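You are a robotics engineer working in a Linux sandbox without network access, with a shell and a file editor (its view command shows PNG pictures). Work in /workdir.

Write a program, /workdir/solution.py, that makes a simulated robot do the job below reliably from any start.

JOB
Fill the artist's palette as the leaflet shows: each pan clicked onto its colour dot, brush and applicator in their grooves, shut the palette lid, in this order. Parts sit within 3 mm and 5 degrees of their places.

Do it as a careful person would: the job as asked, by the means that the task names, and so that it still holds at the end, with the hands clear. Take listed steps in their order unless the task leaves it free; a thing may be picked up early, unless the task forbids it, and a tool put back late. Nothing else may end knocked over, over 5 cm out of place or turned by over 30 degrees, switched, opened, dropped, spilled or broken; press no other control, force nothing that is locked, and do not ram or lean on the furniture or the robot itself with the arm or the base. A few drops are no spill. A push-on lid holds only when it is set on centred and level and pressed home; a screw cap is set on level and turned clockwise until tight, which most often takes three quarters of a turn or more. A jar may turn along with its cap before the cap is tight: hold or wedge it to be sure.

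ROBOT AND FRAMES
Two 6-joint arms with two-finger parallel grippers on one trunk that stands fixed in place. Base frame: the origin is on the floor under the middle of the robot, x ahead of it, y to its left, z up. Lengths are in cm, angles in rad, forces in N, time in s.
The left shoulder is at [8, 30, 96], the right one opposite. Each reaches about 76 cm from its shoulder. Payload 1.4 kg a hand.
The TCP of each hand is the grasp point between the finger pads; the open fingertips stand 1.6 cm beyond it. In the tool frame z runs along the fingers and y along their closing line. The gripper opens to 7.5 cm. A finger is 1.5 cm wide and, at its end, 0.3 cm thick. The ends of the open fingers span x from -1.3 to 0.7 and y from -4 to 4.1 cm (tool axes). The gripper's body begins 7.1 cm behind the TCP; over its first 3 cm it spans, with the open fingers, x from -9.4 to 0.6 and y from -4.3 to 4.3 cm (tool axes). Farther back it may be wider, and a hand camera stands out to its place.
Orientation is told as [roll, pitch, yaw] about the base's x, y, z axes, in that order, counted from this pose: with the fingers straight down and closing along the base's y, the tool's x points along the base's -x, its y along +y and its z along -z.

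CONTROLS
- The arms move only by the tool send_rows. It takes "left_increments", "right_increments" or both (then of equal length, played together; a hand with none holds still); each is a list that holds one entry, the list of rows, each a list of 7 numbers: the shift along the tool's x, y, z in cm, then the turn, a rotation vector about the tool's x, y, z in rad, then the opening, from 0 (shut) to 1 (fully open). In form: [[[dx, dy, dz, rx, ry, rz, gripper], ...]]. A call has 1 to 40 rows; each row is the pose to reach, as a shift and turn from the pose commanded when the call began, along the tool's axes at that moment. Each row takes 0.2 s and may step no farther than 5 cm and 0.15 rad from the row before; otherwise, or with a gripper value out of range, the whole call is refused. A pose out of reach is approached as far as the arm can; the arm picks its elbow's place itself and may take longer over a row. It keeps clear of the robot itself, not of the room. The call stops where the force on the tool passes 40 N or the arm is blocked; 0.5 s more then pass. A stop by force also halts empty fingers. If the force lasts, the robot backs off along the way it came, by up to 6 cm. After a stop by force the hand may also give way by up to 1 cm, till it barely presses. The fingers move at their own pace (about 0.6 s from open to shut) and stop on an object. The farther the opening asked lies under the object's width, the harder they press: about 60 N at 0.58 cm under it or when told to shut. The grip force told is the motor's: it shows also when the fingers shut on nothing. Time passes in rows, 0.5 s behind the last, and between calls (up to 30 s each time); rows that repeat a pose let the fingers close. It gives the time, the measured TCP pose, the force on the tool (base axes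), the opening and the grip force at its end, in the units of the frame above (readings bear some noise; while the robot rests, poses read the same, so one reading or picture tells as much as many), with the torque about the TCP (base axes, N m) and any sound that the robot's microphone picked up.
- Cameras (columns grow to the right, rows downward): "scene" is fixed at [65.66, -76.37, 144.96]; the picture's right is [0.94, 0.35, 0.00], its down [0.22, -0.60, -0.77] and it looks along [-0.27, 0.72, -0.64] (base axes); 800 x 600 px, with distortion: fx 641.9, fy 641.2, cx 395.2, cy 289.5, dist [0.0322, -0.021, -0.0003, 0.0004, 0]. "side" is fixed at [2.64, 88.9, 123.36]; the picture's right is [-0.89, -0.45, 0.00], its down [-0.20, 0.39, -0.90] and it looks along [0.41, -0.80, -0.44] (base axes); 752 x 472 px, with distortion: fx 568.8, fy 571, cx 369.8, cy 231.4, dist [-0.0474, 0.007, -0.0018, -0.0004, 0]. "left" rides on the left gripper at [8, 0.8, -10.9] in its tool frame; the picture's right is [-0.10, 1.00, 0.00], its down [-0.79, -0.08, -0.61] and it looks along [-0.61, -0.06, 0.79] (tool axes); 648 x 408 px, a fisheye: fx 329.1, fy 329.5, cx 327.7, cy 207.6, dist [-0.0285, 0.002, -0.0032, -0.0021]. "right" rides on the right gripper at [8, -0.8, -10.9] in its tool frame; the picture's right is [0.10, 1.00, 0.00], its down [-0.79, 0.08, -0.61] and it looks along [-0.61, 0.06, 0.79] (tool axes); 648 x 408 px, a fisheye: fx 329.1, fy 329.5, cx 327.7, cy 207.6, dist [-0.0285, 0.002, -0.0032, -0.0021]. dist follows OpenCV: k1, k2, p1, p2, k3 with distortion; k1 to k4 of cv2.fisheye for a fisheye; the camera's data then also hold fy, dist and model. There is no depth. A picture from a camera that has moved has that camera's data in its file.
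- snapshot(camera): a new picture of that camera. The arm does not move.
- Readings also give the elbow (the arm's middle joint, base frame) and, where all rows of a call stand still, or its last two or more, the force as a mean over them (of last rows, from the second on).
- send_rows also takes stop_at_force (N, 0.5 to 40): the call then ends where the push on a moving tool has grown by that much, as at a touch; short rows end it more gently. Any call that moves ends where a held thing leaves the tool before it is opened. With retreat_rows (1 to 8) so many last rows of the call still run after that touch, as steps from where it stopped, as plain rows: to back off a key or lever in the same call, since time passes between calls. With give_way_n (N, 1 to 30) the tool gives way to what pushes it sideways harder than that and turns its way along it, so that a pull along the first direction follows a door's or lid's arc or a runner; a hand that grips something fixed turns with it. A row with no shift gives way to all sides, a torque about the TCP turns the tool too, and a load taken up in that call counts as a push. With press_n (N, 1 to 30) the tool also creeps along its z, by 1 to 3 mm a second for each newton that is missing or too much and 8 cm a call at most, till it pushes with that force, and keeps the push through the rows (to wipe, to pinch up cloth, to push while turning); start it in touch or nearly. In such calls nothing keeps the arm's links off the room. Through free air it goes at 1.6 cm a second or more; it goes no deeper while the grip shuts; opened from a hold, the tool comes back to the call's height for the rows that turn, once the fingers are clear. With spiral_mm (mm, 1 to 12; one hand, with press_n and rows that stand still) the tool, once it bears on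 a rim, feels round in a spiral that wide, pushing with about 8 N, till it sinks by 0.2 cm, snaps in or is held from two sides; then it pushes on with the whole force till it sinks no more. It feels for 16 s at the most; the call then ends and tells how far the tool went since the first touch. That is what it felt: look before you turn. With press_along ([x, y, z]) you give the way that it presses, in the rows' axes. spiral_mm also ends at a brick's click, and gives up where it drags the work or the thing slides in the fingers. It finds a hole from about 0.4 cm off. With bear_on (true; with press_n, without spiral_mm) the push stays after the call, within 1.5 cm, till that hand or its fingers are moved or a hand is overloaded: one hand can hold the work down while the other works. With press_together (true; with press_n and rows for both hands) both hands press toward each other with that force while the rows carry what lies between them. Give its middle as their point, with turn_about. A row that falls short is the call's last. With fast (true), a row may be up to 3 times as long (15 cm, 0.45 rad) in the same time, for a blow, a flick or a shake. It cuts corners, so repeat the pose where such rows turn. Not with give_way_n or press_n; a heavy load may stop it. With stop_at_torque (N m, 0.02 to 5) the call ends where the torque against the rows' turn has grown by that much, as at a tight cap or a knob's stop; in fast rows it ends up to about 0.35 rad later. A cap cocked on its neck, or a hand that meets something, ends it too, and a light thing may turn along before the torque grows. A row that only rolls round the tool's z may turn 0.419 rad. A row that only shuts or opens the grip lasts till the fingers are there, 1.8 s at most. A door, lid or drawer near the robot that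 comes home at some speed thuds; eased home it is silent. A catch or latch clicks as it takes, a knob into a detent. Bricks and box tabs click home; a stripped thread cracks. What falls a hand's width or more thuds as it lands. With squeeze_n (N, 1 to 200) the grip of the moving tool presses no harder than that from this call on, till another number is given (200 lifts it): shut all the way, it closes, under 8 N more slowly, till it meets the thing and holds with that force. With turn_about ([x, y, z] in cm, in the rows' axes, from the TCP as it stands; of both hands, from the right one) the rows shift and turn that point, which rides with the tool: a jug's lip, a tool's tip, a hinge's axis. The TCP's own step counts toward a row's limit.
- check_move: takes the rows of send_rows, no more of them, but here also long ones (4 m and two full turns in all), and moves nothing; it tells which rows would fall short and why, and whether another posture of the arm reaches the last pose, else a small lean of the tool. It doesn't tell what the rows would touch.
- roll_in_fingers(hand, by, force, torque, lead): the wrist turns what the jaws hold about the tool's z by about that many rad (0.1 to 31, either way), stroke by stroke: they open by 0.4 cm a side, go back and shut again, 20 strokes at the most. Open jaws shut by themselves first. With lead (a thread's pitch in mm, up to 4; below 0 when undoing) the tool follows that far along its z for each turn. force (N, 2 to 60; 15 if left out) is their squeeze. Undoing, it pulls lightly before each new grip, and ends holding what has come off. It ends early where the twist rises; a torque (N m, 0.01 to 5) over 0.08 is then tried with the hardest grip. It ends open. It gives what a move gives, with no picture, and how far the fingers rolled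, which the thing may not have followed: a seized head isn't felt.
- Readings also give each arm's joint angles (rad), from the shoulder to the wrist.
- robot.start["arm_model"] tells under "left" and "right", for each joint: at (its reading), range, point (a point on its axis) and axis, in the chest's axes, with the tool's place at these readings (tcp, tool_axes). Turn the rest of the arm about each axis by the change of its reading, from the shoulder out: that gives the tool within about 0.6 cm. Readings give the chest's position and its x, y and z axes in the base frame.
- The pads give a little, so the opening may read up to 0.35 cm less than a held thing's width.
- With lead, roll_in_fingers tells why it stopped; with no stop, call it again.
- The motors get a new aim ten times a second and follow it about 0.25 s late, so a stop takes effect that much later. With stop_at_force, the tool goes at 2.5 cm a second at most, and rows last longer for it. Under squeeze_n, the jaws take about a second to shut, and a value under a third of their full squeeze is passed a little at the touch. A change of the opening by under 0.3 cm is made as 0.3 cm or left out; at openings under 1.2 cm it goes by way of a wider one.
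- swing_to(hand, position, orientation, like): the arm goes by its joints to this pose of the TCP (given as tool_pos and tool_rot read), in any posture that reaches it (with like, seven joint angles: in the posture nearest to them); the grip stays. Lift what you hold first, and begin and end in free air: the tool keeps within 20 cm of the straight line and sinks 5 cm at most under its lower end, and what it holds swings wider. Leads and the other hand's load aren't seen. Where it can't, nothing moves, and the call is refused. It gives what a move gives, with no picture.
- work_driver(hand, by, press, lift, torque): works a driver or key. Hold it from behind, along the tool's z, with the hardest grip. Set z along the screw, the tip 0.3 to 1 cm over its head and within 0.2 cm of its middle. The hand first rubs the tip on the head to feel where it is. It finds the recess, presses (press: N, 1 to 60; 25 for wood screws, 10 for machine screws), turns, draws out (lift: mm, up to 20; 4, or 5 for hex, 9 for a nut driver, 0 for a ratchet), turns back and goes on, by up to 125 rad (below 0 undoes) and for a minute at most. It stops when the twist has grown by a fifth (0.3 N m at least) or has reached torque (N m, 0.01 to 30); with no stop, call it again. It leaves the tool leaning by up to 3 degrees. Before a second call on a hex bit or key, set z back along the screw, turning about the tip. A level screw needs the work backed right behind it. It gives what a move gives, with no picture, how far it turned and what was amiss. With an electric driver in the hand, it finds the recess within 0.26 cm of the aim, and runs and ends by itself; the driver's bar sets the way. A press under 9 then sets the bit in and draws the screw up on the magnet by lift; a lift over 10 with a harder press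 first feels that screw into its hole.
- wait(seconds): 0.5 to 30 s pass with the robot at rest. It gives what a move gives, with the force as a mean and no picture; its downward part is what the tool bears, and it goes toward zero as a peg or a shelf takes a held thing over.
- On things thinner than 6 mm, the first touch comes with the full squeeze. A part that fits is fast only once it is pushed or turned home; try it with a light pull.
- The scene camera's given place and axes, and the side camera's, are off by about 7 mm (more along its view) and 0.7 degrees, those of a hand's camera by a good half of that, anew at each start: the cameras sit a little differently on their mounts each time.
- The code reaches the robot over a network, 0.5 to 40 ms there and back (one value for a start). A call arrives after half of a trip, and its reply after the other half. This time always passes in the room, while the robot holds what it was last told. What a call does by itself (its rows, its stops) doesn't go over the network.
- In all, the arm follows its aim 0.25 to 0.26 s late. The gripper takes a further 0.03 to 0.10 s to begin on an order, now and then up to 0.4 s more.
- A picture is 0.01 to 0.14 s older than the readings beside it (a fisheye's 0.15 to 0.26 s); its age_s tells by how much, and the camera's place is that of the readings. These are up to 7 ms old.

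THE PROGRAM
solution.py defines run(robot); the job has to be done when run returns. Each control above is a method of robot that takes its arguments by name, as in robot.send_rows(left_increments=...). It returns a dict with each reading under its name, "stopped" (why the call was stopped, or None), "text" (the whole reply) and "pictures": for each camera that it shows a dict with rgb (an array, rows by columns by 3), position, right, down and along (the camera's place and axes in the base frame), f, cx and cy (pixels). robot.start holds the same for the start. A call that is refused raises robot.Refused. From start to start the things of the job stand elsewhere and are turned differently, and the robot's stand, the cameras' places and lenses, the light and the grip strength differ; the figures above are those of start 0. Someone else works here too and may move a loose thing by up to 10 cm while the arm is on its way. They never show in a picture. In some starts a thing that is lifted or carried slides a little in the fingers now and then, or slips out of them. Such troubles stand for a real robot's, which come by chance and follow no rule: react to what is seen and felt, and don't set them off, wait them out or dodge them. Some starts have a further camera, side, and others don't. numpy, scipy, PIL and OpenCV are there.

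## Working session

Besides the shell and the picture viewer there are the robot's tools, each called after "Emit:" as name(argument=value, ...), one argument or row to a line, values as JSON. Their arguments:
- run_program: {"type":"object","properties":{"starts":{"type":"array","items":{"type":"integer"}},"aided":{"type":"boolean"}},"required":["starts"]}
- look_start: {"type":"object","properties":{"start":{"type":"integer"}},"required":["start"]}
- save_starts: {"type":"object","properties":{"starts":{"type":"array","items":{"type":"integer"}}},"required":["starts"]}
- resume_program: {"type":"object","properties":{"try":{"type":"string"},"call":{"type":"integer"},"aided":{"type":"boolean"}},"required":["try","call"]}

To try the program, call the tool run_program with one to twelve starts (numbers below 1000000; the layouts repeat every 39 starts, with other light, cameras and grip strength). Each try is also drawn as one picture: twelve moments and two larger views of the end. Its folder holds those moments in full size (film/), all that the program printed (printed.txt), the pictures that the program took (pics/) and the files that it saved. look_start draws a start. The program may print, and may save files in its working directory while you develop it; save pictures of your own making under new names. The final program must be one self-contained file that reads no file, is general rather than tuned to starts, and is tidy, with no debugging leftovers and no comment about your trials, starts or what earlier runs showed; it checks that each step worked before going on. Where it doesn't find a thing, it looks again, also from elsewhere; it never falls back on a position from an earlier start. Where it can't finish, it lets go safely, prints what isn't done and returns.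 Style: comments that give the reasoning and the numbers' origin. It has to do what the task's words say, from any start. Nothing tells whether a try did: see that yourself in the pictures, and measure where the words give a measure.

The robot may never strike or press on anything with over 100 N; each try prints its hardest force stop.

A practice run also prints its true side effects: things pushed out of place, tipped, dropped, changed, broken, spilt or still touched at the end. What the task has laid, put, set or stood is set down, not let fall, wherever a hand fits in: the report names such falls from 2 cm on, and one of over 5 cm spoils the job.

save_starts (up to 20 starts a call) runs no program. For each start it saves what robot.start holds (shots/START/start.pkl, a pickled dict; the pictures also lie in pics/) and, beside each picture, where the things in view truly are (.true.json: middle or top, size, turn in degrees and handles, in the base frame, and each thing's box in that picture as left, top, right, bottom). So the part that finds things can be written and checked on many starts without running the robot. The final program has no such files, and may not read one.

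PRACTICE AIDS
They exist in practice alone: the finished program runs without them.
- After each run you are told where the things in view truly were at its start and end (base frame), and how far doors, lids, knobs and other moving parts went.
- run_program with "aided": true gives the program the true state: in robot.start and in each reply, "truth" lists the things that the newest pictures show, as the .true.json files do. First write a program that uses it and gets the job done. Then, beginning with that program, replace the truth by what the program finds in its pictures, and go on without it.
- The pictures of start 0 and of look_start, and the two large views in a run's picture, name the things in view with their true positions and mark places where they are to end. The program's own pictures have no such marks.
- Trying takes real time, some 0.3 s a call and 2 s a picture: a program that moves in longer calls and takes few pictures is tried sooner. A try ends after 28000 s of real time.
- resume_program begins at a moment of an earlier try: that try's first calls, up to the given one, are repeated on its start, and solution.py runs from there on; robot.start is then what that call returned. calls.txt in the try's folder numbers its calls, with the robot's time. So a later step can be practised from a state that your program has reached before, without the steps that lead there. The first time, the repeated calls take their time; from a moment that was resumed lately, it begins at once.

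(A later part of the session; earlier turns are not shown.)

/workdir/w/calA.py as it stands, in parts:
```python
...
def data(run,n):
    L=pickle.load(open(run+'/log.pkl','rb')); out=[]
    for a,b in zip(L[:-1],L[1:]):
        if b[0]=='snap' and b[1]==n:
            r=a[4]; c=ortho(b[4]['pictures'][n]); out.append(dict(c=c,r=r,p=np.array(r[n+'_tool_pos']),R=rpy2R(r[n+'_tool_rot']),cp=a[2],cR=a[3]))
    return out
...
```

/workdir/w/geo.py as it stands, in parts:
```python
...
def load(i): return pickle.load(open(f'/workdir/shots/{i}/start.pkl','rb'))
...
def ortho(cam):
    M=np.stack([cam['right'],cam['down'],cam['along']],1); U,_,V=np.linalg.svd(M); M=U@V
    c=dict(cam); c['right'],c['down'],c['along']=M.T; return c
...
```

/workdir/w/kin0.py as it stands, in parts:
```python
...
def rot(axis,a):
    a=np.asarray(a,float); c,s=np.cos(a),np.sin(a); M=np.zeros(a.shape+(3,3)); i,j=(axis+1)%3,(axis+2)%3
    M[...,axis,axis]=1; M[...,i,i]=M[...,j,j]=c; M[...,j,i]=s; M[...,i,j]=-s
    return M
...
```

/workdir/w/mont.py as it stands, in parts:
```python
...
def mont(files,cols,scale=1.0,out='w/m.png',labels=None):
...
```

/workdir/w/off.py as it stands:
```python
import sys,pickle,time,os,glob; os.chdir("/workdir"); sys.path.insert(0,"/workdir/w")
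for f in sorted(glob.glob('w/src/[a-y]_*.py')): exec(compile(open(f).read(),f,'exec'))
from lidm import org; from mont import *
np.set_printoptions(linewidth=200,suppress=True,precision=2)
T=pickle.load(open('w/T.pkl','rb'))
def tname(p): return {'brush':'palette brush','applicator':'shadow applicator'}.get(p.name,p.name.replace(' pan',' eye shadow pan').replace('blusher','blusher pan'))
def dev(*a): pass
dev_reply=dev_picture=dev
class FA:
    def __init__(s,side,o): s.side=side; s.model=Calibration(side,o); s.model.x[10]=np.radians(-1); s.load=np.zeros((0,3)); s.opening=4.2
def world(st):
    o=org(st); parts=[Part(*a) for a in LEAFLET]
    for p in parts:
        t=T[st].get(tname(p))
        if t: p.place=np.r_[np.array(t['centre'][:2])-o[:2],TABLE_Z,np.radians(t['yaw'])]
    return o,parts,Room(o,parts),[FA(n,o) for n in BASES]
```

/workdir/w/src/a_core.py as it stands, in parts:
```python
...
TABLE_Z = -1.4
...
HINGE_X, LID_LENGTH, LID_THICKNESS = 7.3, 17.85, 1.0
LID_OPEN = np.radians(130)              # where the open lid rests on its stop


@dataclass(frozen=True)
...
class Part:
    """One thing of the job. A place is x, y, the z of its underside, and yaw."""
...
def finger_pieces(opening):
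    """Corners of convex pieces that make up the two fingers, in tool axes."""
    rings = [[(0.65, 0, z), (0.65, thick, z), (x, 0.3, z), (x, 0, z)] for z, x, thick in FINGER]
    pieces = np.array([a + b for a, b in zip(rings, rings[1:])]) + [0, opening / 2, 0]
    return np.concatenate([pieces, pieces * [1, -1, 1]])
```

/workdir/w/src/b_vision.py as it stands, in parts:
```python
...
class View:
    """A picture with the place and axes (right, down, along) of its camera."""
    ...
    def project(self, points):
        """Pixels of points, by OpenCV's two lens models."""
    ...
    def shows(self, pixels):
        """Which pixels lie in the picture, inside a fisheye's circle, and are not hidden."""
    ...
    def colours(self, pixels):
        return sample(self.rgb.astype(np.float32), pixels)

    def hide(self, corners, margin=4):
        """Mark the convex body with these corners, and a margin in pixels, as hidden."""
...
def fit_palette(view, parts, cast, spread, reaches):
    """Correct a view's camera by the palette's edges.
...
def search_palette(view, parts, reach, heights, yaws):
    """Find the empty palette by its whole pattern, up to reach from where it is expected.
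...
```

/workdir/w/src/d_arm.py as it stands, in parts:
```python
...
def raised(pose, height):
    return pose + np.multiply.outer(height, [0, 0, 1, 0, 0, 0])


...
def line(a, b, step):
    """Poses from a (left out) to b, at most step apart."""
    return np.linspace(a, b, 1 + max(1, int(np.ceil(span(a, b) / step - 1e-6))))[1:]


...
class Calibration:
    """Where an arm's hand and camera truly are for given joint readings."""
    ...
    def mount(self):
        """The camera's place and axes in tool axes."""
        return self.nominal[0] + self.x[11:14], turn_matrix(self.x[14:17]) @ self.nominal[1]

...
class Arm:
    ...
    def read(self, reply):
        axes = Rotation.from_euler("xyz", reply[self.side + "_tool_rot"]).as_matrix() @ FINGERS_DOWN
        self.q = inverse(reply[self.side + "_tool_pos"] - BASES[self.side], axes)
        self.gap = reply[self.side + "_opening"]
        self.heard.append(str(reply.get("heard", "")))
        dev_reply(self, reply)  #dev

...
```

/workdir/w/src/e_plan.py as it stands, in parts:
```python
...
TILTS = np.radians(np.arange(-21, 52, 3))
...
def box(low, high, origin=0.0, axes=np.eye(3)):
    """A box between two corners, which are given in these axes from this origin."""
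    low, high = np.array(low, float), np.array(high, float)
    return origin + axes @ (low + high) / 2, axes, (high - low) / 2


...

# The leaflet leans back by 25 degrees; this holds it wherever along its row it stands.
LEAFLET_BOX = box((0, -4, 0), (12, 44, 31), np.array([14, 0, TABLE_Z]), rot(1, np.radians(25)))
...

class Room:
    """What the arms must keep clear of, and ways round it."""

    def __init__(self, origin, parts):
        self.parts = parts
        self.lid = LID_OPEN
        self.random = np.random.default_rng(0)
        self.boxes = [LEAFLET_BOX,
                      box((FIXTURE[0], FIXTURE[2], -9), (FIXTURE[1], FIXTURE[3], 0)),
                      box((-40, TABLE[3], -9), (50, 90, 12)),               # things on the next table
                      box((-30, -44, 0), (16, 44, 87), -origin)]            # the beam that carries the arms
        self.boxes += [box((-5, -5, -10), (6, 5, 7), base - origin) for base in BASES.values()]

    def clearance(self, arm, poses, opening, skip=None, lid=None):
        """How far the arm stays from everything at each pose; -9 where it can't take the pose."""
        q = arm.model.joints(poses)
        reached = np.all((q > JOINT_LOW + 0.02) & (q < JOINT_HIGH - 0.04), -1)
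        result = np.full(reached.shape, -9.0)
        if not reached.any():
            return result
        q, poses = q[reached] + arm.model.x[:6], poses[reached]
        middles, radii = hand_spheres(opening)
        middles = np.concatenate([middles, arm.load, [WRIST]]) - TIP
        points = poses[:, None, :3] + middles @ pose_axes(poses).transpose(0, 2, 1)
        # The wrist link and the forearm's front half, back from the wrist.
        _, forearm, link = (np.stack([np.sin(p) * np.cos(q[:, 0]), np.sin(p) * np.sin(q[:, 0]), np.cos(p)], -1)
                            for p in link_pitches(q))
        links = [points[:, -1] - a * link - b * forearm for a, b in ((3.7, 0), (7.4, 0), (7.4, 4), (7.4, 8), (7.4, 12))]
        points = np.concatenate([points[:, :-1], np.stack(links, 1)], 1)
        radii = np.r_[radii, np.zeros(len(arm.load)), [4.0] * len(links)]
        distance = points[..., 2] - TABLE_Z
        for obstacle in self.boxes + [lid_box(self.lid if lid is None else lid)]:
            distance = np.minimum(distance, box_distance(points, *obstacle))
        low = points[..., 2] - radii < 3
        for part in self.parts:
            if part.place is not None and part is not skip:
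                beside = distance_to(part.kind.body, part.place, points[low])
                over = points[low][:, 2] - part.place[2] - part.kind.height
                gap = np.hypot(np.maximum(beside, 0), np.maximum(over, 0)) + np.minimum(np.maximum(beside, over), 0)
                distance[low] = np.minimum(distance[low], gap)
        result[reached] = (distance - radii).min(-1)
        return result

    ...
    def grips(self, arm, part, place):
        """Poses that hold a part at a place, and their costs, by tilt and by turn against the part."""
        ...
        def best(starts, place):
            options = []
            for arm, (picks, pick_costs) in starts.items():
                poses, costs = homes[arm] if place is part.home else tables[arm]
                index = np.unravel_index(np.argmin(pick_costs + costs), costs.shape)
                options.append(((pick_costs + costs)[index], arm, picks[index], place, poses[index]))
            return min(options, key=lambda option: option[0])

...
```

View /workdir/w/m.png

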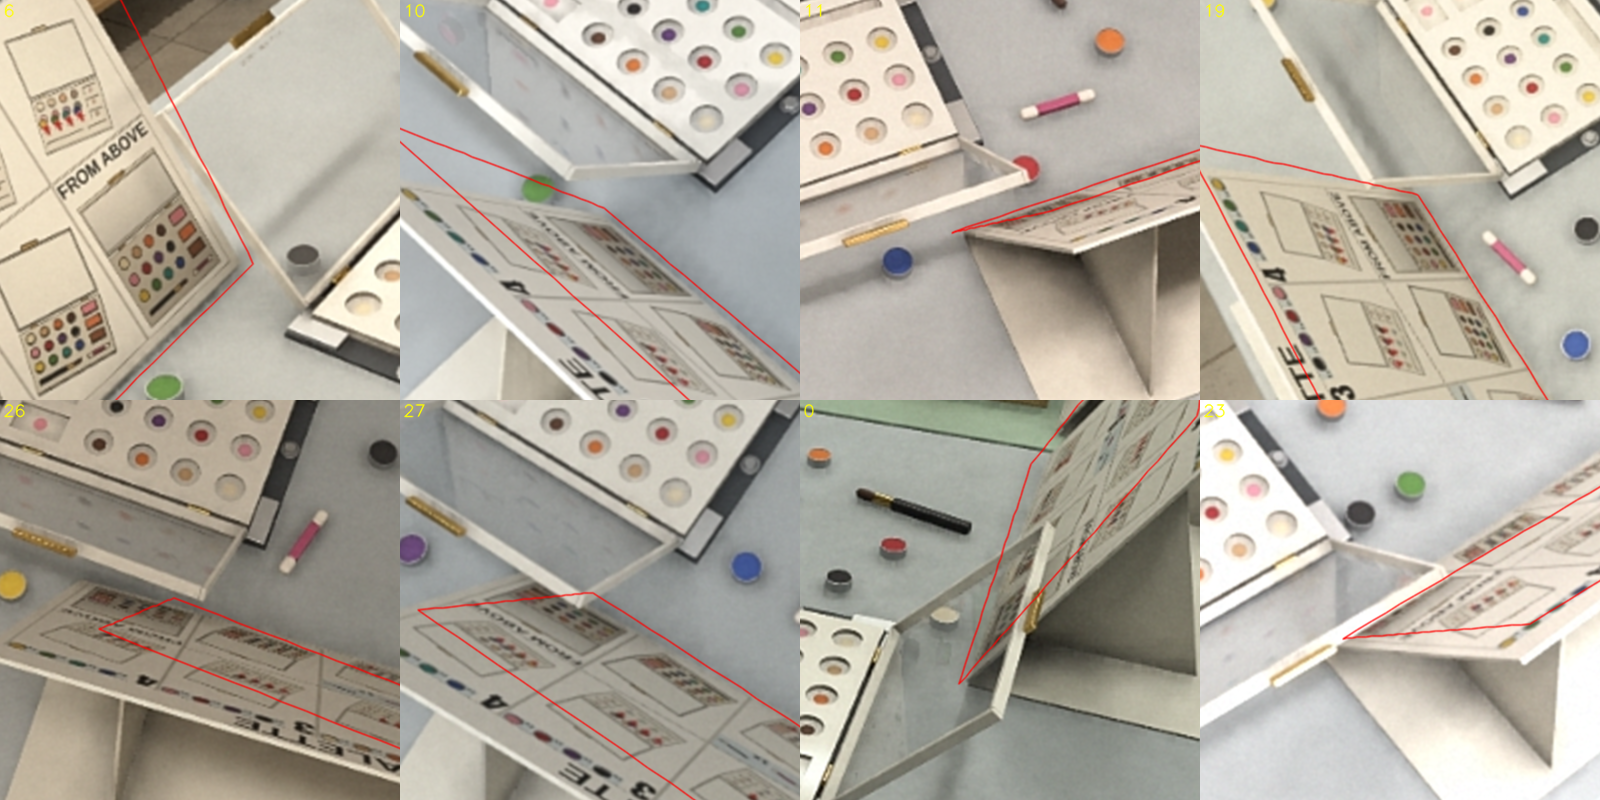

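```bash
cd /workdir; cat > w/p6.py <<'E'
from off import *
from geo import load,ortho
from calA import M,data
from scipy.optimize import minimize
R=pickle.load(open('w/t1.pkl','rb'))
def plane(x,u,w): # foot x at y=10, yaw, lean
    U,W=np.meshgrid(u,w); A=rot(2,x[1])@rot(1,x[2]); return np.stack([0*U,U-10,W],-1)@A.T+[x[0],10,TABLE_Z]
def hp(im): g=im.mean(-1); return cv2.GaussianBlur(g,(0,0),1)-cv2.GaussianBlur(g,(0,0),5)
ims=[]
for st in (0,9,22):
    Vs=[]
    for n in BASES:
        Ds=data(f'runs/005_start{st}',n)
        for r in R[st,n][0]:
            if r['share']>.78:
                v=View(Ds[r['k']]['c'],*r['view']); v.hidden[225:]=1
                if v.shows(v.project(plane([16,0,.5],np.arange(0,20),np.arange(1,12)))).mean()>.8: Vs.append(v)
    Vs=Vs[:8]
    def cost(x):
        P=plane(x,np.arange(0,20,.2),np.arange(1,12,.2)); I=np.array([hp(v.colours(v.project(P))) for v in Vs]); I/=I.std((1,2),keepdims=True); return -I.mean(0).var()
    x0=min(([a,b,c] for a in np.arange(14,18,.5) for b in (-.1,-.05,0,.05,.1) for c in np.radians([20,25,30,35])),key=cost)
    f=minimize(cost,x0,method='Nelder-Mead'); print(st,len(Vs),f.x[0],np.degrees(f.x[1:]),f.fun)
    P=plane(f.x,np.arange(25,-10,-.1),np.arange(20,-2,-.1)); im=np.median([v.colours(v.project(P)) for v in Vs],0)[...,::-1].astype(np.uint8).copy()
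    for y in (0,-5): cv2.line(im,((25-y)*10,0),((25-y)*10,10),(0,0,255))
    ims.append(im)
mont(ims,3,1.4)
E
python w/p6.py
```

```text
Traceback (most recent call last):
  File "/workdir/w/p6.py", line 21, in <module>
    x0=min(([a,b,c] for a in np.arange(14,18,.5) for b in (-.1,-.05,0,.05,.1) for c in np.radians([20,25,30,35])),key=cost)
  File "/workdir/w/p6.py", line 20, in cost
    P=plane(x,np.arange(0,20,.2),np.arange(1,12,.2)); I=np.array([hp(v.colours(v.project(P))) for v in Vs]); I/=I.std((1,2),keepdims=True); return -I.mean(0).var()
                                                                                                                ~~~~~^^^^^^^^^^^^^^^^^^^^^
numpy.exceptions.AxisError: axis 1 is out of bounds for array of dimension 1
```

View /workdir/w/m.png

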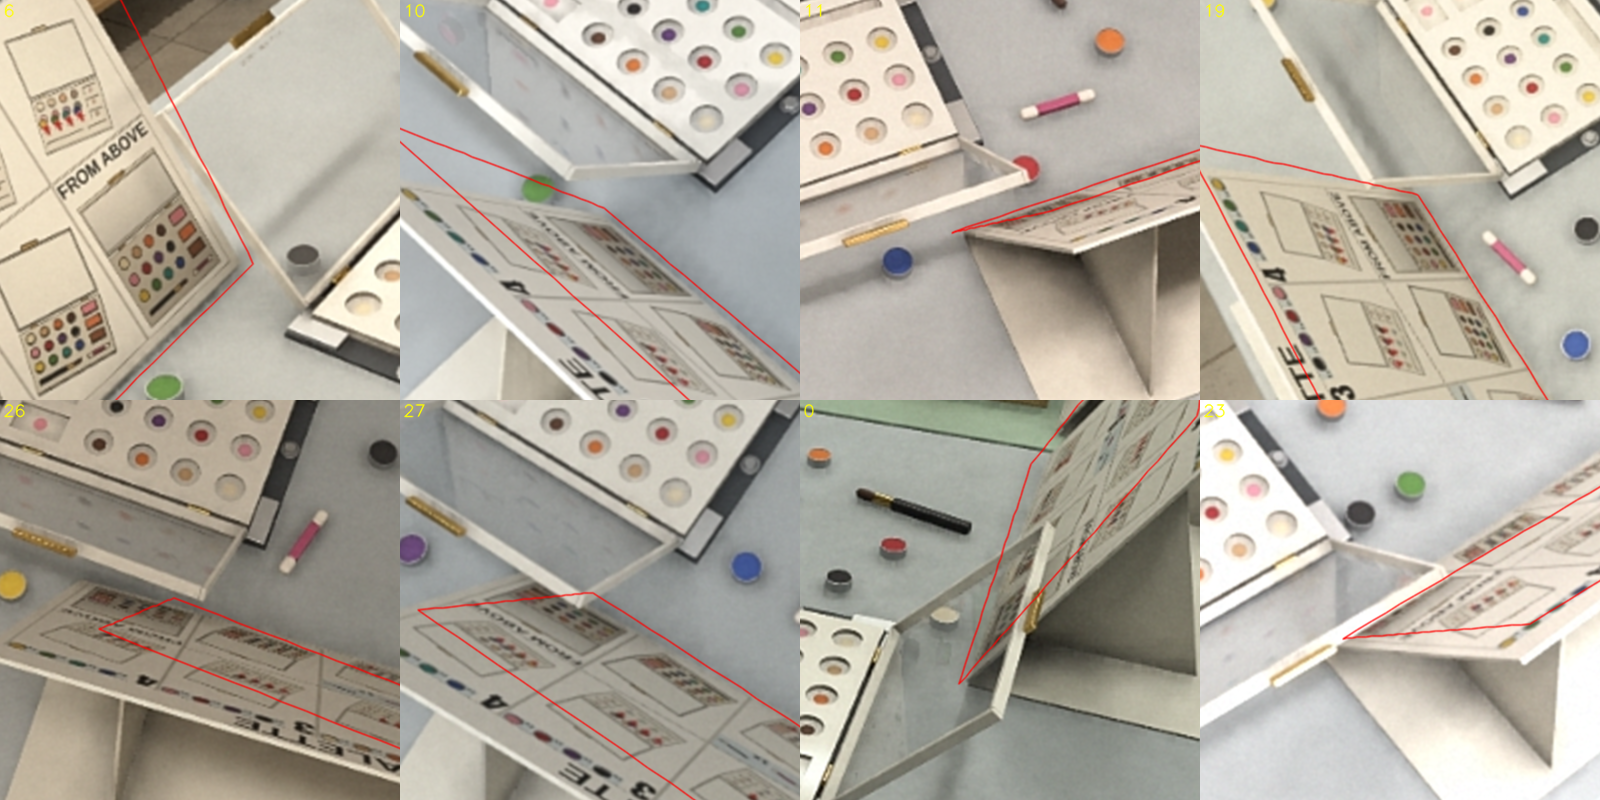

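```bash
cd /workdir; python - <<'E'
s=open('w/p6.py').read()
s=s.replace("v=View(Ds[r['k']]['c'],*r['view']); v.hidden[225:]=1","v=View(Ds[r['k']]['c'],*r['view']); t=View(v.picture,*Calibration(n,0).mount()); [t.hide(pc,12) for pc in [*finger_pieces(Ds[r['k']]['r'][n+'_opening']),RAIL]]; v.hidden=t.hidden")
s=s.replace(".mean()>.8: Vs",".mean()>.5: Vs")
s=s.replace("I=np.array([hp(v.colours(v.project(P))) for v in Vs]); I/=I.std((1,2),keepdims=True); return -I.mean(0).var()","I=np.array([hp(v.colours(v.project(P)))*cv2.erode(v.shows(v.project(P)).astype(np.uint8),np.ones((7,7))) for v in Vs]); I/=I.std((1,2),keepdims=True)+1e-6; return -I.mean(0).var()")
s=s.replace("np.median([v.colours(v.project(P)) for v in Vs],0)","np.nan_to_num(np.nanmedian([np.where(v.shows(v.project(P))[...,None],v.colours(v.project(P)),np.nan) for v in Vs],0))")
open('w/p6.py','w').write(s)
E
python w/p6.py 2>&1 | grep -v Warn
```

```text
  P=plane(f.x,np.arange(25,-10,-.1),np.arange(20,-2,-.1)); im=np.nan_to_num(np.nanmedian([np.where(v.shows(v.project(P))[...,None],v.colours(v.project(P)),np.nan) for v in Vs],0))[...,::-1].astype(np.uint8).copy()
0 8 14.10584579031875 [-0.01 37.06] -0.6029422283172607
9 8 14.523526180920133 [ 0.   30.41] -0.608911395072937
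22 8 14.981474516371135 [-0.   29.78] -0.6332322359085083
```

View /workdir/w/m.png

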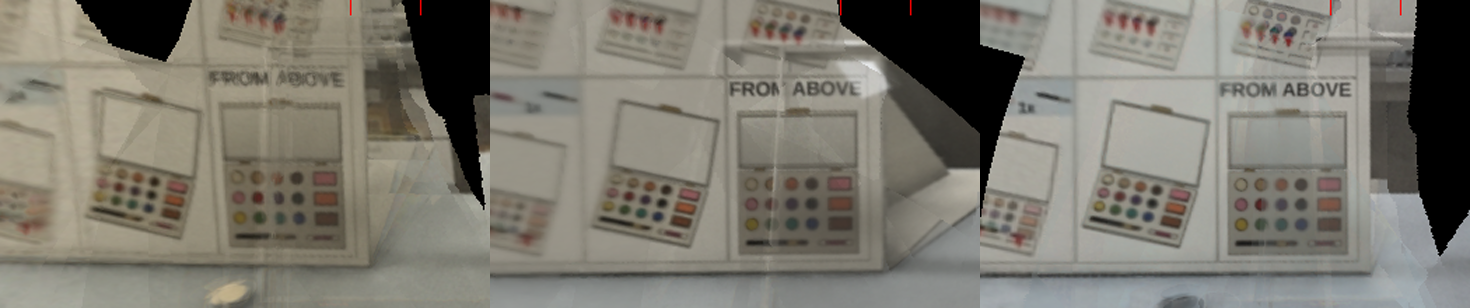

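```bash
cd /workdir; cat >> w/p6.py <<'E'
P=plane([15,0,np.radians(30)],np.arange(18,-3.1,-.2),np.arange(14,0,-.2)); tm=np.nan_to_num(np.nanmedian([np.where(v.shows(v.project(P))[...,None],v.colours(v.project(P)),np.nan) for v in Vs],0)).astype(np.float32); tm=hp(tm)
def V(st,n):
    s=load(st); o=org(st); c=ortho(s['pictures'][n]); parts=[Part(*a) for a in LEAFLET]; v=View(c,c['position']-o,M(c))
    v,sc=search_palette(v,parts,4,(0,),[0]); v=fit_palette(v,parts,np.ones(3),np.array([.5,.005]),(3,2,2))[0]; return v
out=[]
for st in range(39):
    v=V(st,'side'); best=(-1,)
    for x in np.arange(12,19,.25):
      for yw in np.radians([-6,-3,0,3,6]):
        P=plane([x,yw,np.radians(30)],np.arange(28,-13.1,-.2),np.arange(14,0,-.2)); sc=cv2.matchTemplate(hp(v.colours(v.project(P))),tm,cv2.TM_CCOEFF_NORMED)
        if sc.max()>best[0]: best=(sc.max(),x,np.degrees(yw),-3+10-sc.argmax()*.2)
    out.append(f'{st}:({best[0]:.2f} x{best[1]:.1f} a{best[2]:.0f} y{best[3]:.1f})')
print(' '.join(out))
E
python w/p6.py 2>&1 | tail -1
```

```text
0:(0.87 x15.0 a-3 y-1.2) 1:(0.14 x16.8 a-6 y-9.8) 2:(0.82 x12.8 a-3 y-2.4) 3:(0.89 x15.0 a0 y0.4) 4:(0.92 x15.2 a0 y-0.6) 5:(0.82 x15.2 a0 y-5.8) 6:(0.87 x15.0 a0 y-0.6) 7:(0.14 x17.2 a6 y7.0) 8:(0.79 x15.2 a3 y-8.4) 9:(0.90 x14.5 a0 y-3.0) 10:(0.92 x15.0 a0 y-0.6) 11:(0.86 x15.2 a0 y-0.2) 12:(0.91 x16.2 a0 y-2.4) 13:(0.89 x15.0 a3 y-3.0) 14:(0.90 x15.2 a0 y-0.6) 15:(0.93 x14.5 a0 y-0.8) 16:(0.85 x14.0 a0 y-4.0) 17:(0.88 x16.0 a0 y-4.0) 18:(0.78 x12.8 a0 y-8.4) 19:(0.92 x15.0 a0 y-1.8) 20:(0.72 x14.8 a0 y-6.6) 21:(0.90 x16.2 a0 y-1.0) 22:(0.90 x15.0 a0 y-3.0) 23:(0.88 x13.2 a3 y-4.0) 24:(0.92 x15.5 a0 y-0.6) 25:(0.59 x13.2 a3 y-8.6) 26:(0.70 x15.0 a3 y-9.4) 27:(0.88 x15.0 a3 y-7.0) 28:(0.67 x15.2 a0 y-8.8) 29:(0.89 x15.2 a0 y-2.4) 30:(0.80 x14.2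 a0 y-5.8) 31:(0.16 x16.0 a0 y0.6) 32:(0.87 x15.2 a3 y-5.2) 33:(0.84 x13.0 a-3 y-2.6) 34:(0.94 x14.0 a0 y-0.6) 35:(0.93 x15.5 a0 y-1.4) 36:(0.51 x14.2 a3 y-1.6) 37:(0.81 x14.0 a3 y-0.2) 38:(0.92 x15.2 a0 y-0.2)
```

```bash
cd /workdir; python w/p6.py 2>&1 | tail -1 > w/leaf.txt; cat >> w/off.py <<'E'
import re
LEAF={int(a):(float(x),float(y)) if float(s)>.4 else (15.,-2.) for a,s,x,y in re.findall(r'(\d+):\(([\d.]+) x([\d.]+) a\S+ y([-\d.]+)\)',open('w/leaf.txt').read())}
_w=world
def world(st):
    o,parts,room,arms=_w(st); room.leaflet=leaflet_box(*LEAF[st]); return o,parts,room,arms
E
python - <<'E'
s=open('/workdir/w/src/e_plan.py').read()
a=s.index('# The leaflet leans back'); b=s.index('class Room')
s=s[:a]+'''def leaflet_box(foot, edge):
    """The leaflet, from the x of its foot and the y of its right edge; it may stand turned by 3 degrees."""
    return box((-0.3, 0, 0), (12, 44, 31), np.array([foot, edge, TABLE_Z]), rot(2, 0.04) @ rot(1, LEAFLET_LEAN))


def hidden_by(obstacle, eye, points):
    middle, axes, half = obstacle
    start, rays = (eye - middle) @ axes, (points - eye) @ axes + 1e-9
    ends = np.stack([(-half - start) / rays, (half - start) / rays])
    return ends.min(0).max(-1) < np.minimum(ends.max(0).min(-1), 1)


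'''+s[b:]
s=s.replace('''        self.boxes = [LEAFLET_BOX,
                      box(''','''        self.leaflet = leaflet_box(12, -10)             # room for it to spare, until it is located
        self.boxes = [box(''').replace('self.boxes + [lid_box','self.boxes + [self.leaflet, lid_box')
open('/workdir/w/src/e_plan.py','w').write(s)
s=open('/workdir/w/src/a_core.py').read()
s=s.replace('''rests on its stop
''','''rests on its stop
LEAFLET_LEAN = np.radians(30)
''')
open('/workdir/w/src/a_core.py','w').write(s)
E
cat > w/p4.py <<'E'
from off import *
Y,Tl,Rl=np.meshgrid(np.radians(np.arange(-120,121,10)),np.radians(np.arange(0,70,5)),np.radians(np.arange(-135,136,15)),indexing='ij')
for st in range(39):
    o,parts,room,arms=world(st)
    for p in parts:
        if p.place is None: continue
        def ok(lid):
            room.lid=np.radians(lid); r=''
            for a in arms:
                c=room.grips(a,p,p.place)[1].min(1)
                if np.isfinite(c).any(): r+=f'{a.side[0].upper()}{np.degrees(TILTS[np.isfinite(c)][0]):.0f}'
            if not r:
              for a in arms:
                P=np.stack([0*Y+p.place[0]-.5*np.cos(Y),0*Y+p.place[1]-.5*np.sin(Y),0*Y+.2,Y,Tl,Rl],-1); c=np.minimum(room.clearance(a,P,0,p),room.clearance(a,raised(P,1.2),0,p))
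                if c.max()>0: i=np.unravel_index(c.argmax(),c.shape); r+=f'{a.side[0]}{(c>0).sum()}:{c.max():.1f}'
            room.lid=LID_OPEN; return r or '-'
        if ok(130)[0] not in 'LR': print(st,p.name,p.place[:2].round(1),f'r{[int(np.linalg.norm(p.place[:2]-a.model.base[:2])) for a in arms]}',' '.join(f'{l}={ok(l)}' for l in (130,100,85,70,55)),flush=True)
E
python w/p4.py
```

```text
2 beige pan [ 14.2 -22.8] r[78, 62] 130=r148:1.3 100=r131:1.3 85=R48 70=R36 55=R36
6 black pan [11.3 -2.8] r[61, 72] 130=- 100=- 85=- 70=l3:0.5 55=l20:1.0
10 green pan [17.5 -5.4] r[60, 64] 130=- 100=- 85=l22:1.2r9:0.8 70=l106:1.4r79:1.4 55=R45
11 blue pan [16.3 -6.4] r[64, 79] 130=- 100=- 85=- 70=l16:0.9 55=l85:1.4
11 pink blusher [ 13. -26.] r[67, 66] 130=l108:1.3r454:1.4 100=l32:1.3r330:1.4 85=l16:1.3r274:1.3 70=l10:1.1r238:1.3 55=R48
11 applicator [ 7.  12.1] r[54, 86] 130=l1701:1.5 100=l1399:1.5 85=l1186:1.5 70=l1083:1.5 55=l1093:1.5
19 applicator [11.5  9.6] r[58, 80] 130=l1098:1.4 100=l752:1.4 85=l643:1.4 70=l626:1.4 55=l695:1.4
21 brown pan [ 19.4 -22.6] r[68, 60] 130=r214:1.3 100=R30 85=R30 70=R30 55=R30
21 yellow pan [ 15.5 -15. ] r[60, 60] 130=- 100=r24:1.2 85=L39R33 70=L39R30 55=L39R30
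22 orange blusher [ 15.6 -20.6] r[68, 62] 130=r31:0.9 100=r87:1.3 85=r117:1.3 70=R36 55=R36
23 orange blusher [ 21.7 -22.2] r[64, 67] 130=r106:1.3 100=l1:0.2r123:1.3 85=l69:1.4r191:1.3 70=l222:1.4r271:1.3 55=l388:1.4r334:1.3
24 pink pan [ 15.2 -22.6] r[61, 59] 130=r276:1.3 100=l1:0.0r288:1.4 85=L45R27 70=L45R27 55=L39R27
26 purple pan [ 21.  -22.6] r[78, 71] 130=r17:1.2 100=r7:0.4 85=r17:1.0 70=r42:1.3 55=r65:1.3
26 yellow pan [ 19.2 -14.4] r[72, 73] 130=- 100=- 85=- 70=r1:0.1 55=r4:0.4
27 purple pan [ 20.  -15.8] r[65, 73] 130=- 100=- 85=- 70=l57:1.4r2:0.2 55=l139:1.4r11:1.2
28 yellow pan [ 13.5 -23.8] r[72, 64] 130=r304:1.3 100=r217:1.4 85=R48 70=R42 55=R39
29 pink blusher [ 21. -26.] r[79, 70] 130=r88:1.3 100=r51:1.2 85=r81:1.3 70=r107:1.3 55=r139:1.3
29 orange blusher [ 20.2 -32.8] r[82, 68] 130=r295:1.3 100=r308:1.3 85=r330:1.3 70=r344:1.3 55=r362:1.3
34 purple pan [ 20.2 -15.4] r[62, 66] 130=- 100=r9:1.0 85=R48 70=L39R45 55=L39R45
36 purple pan [ 13.  -21.4] r[73, 63] 130=r16:0.3 100=r66:1.2 85=r77:1.3 70=R51 55=R36
```

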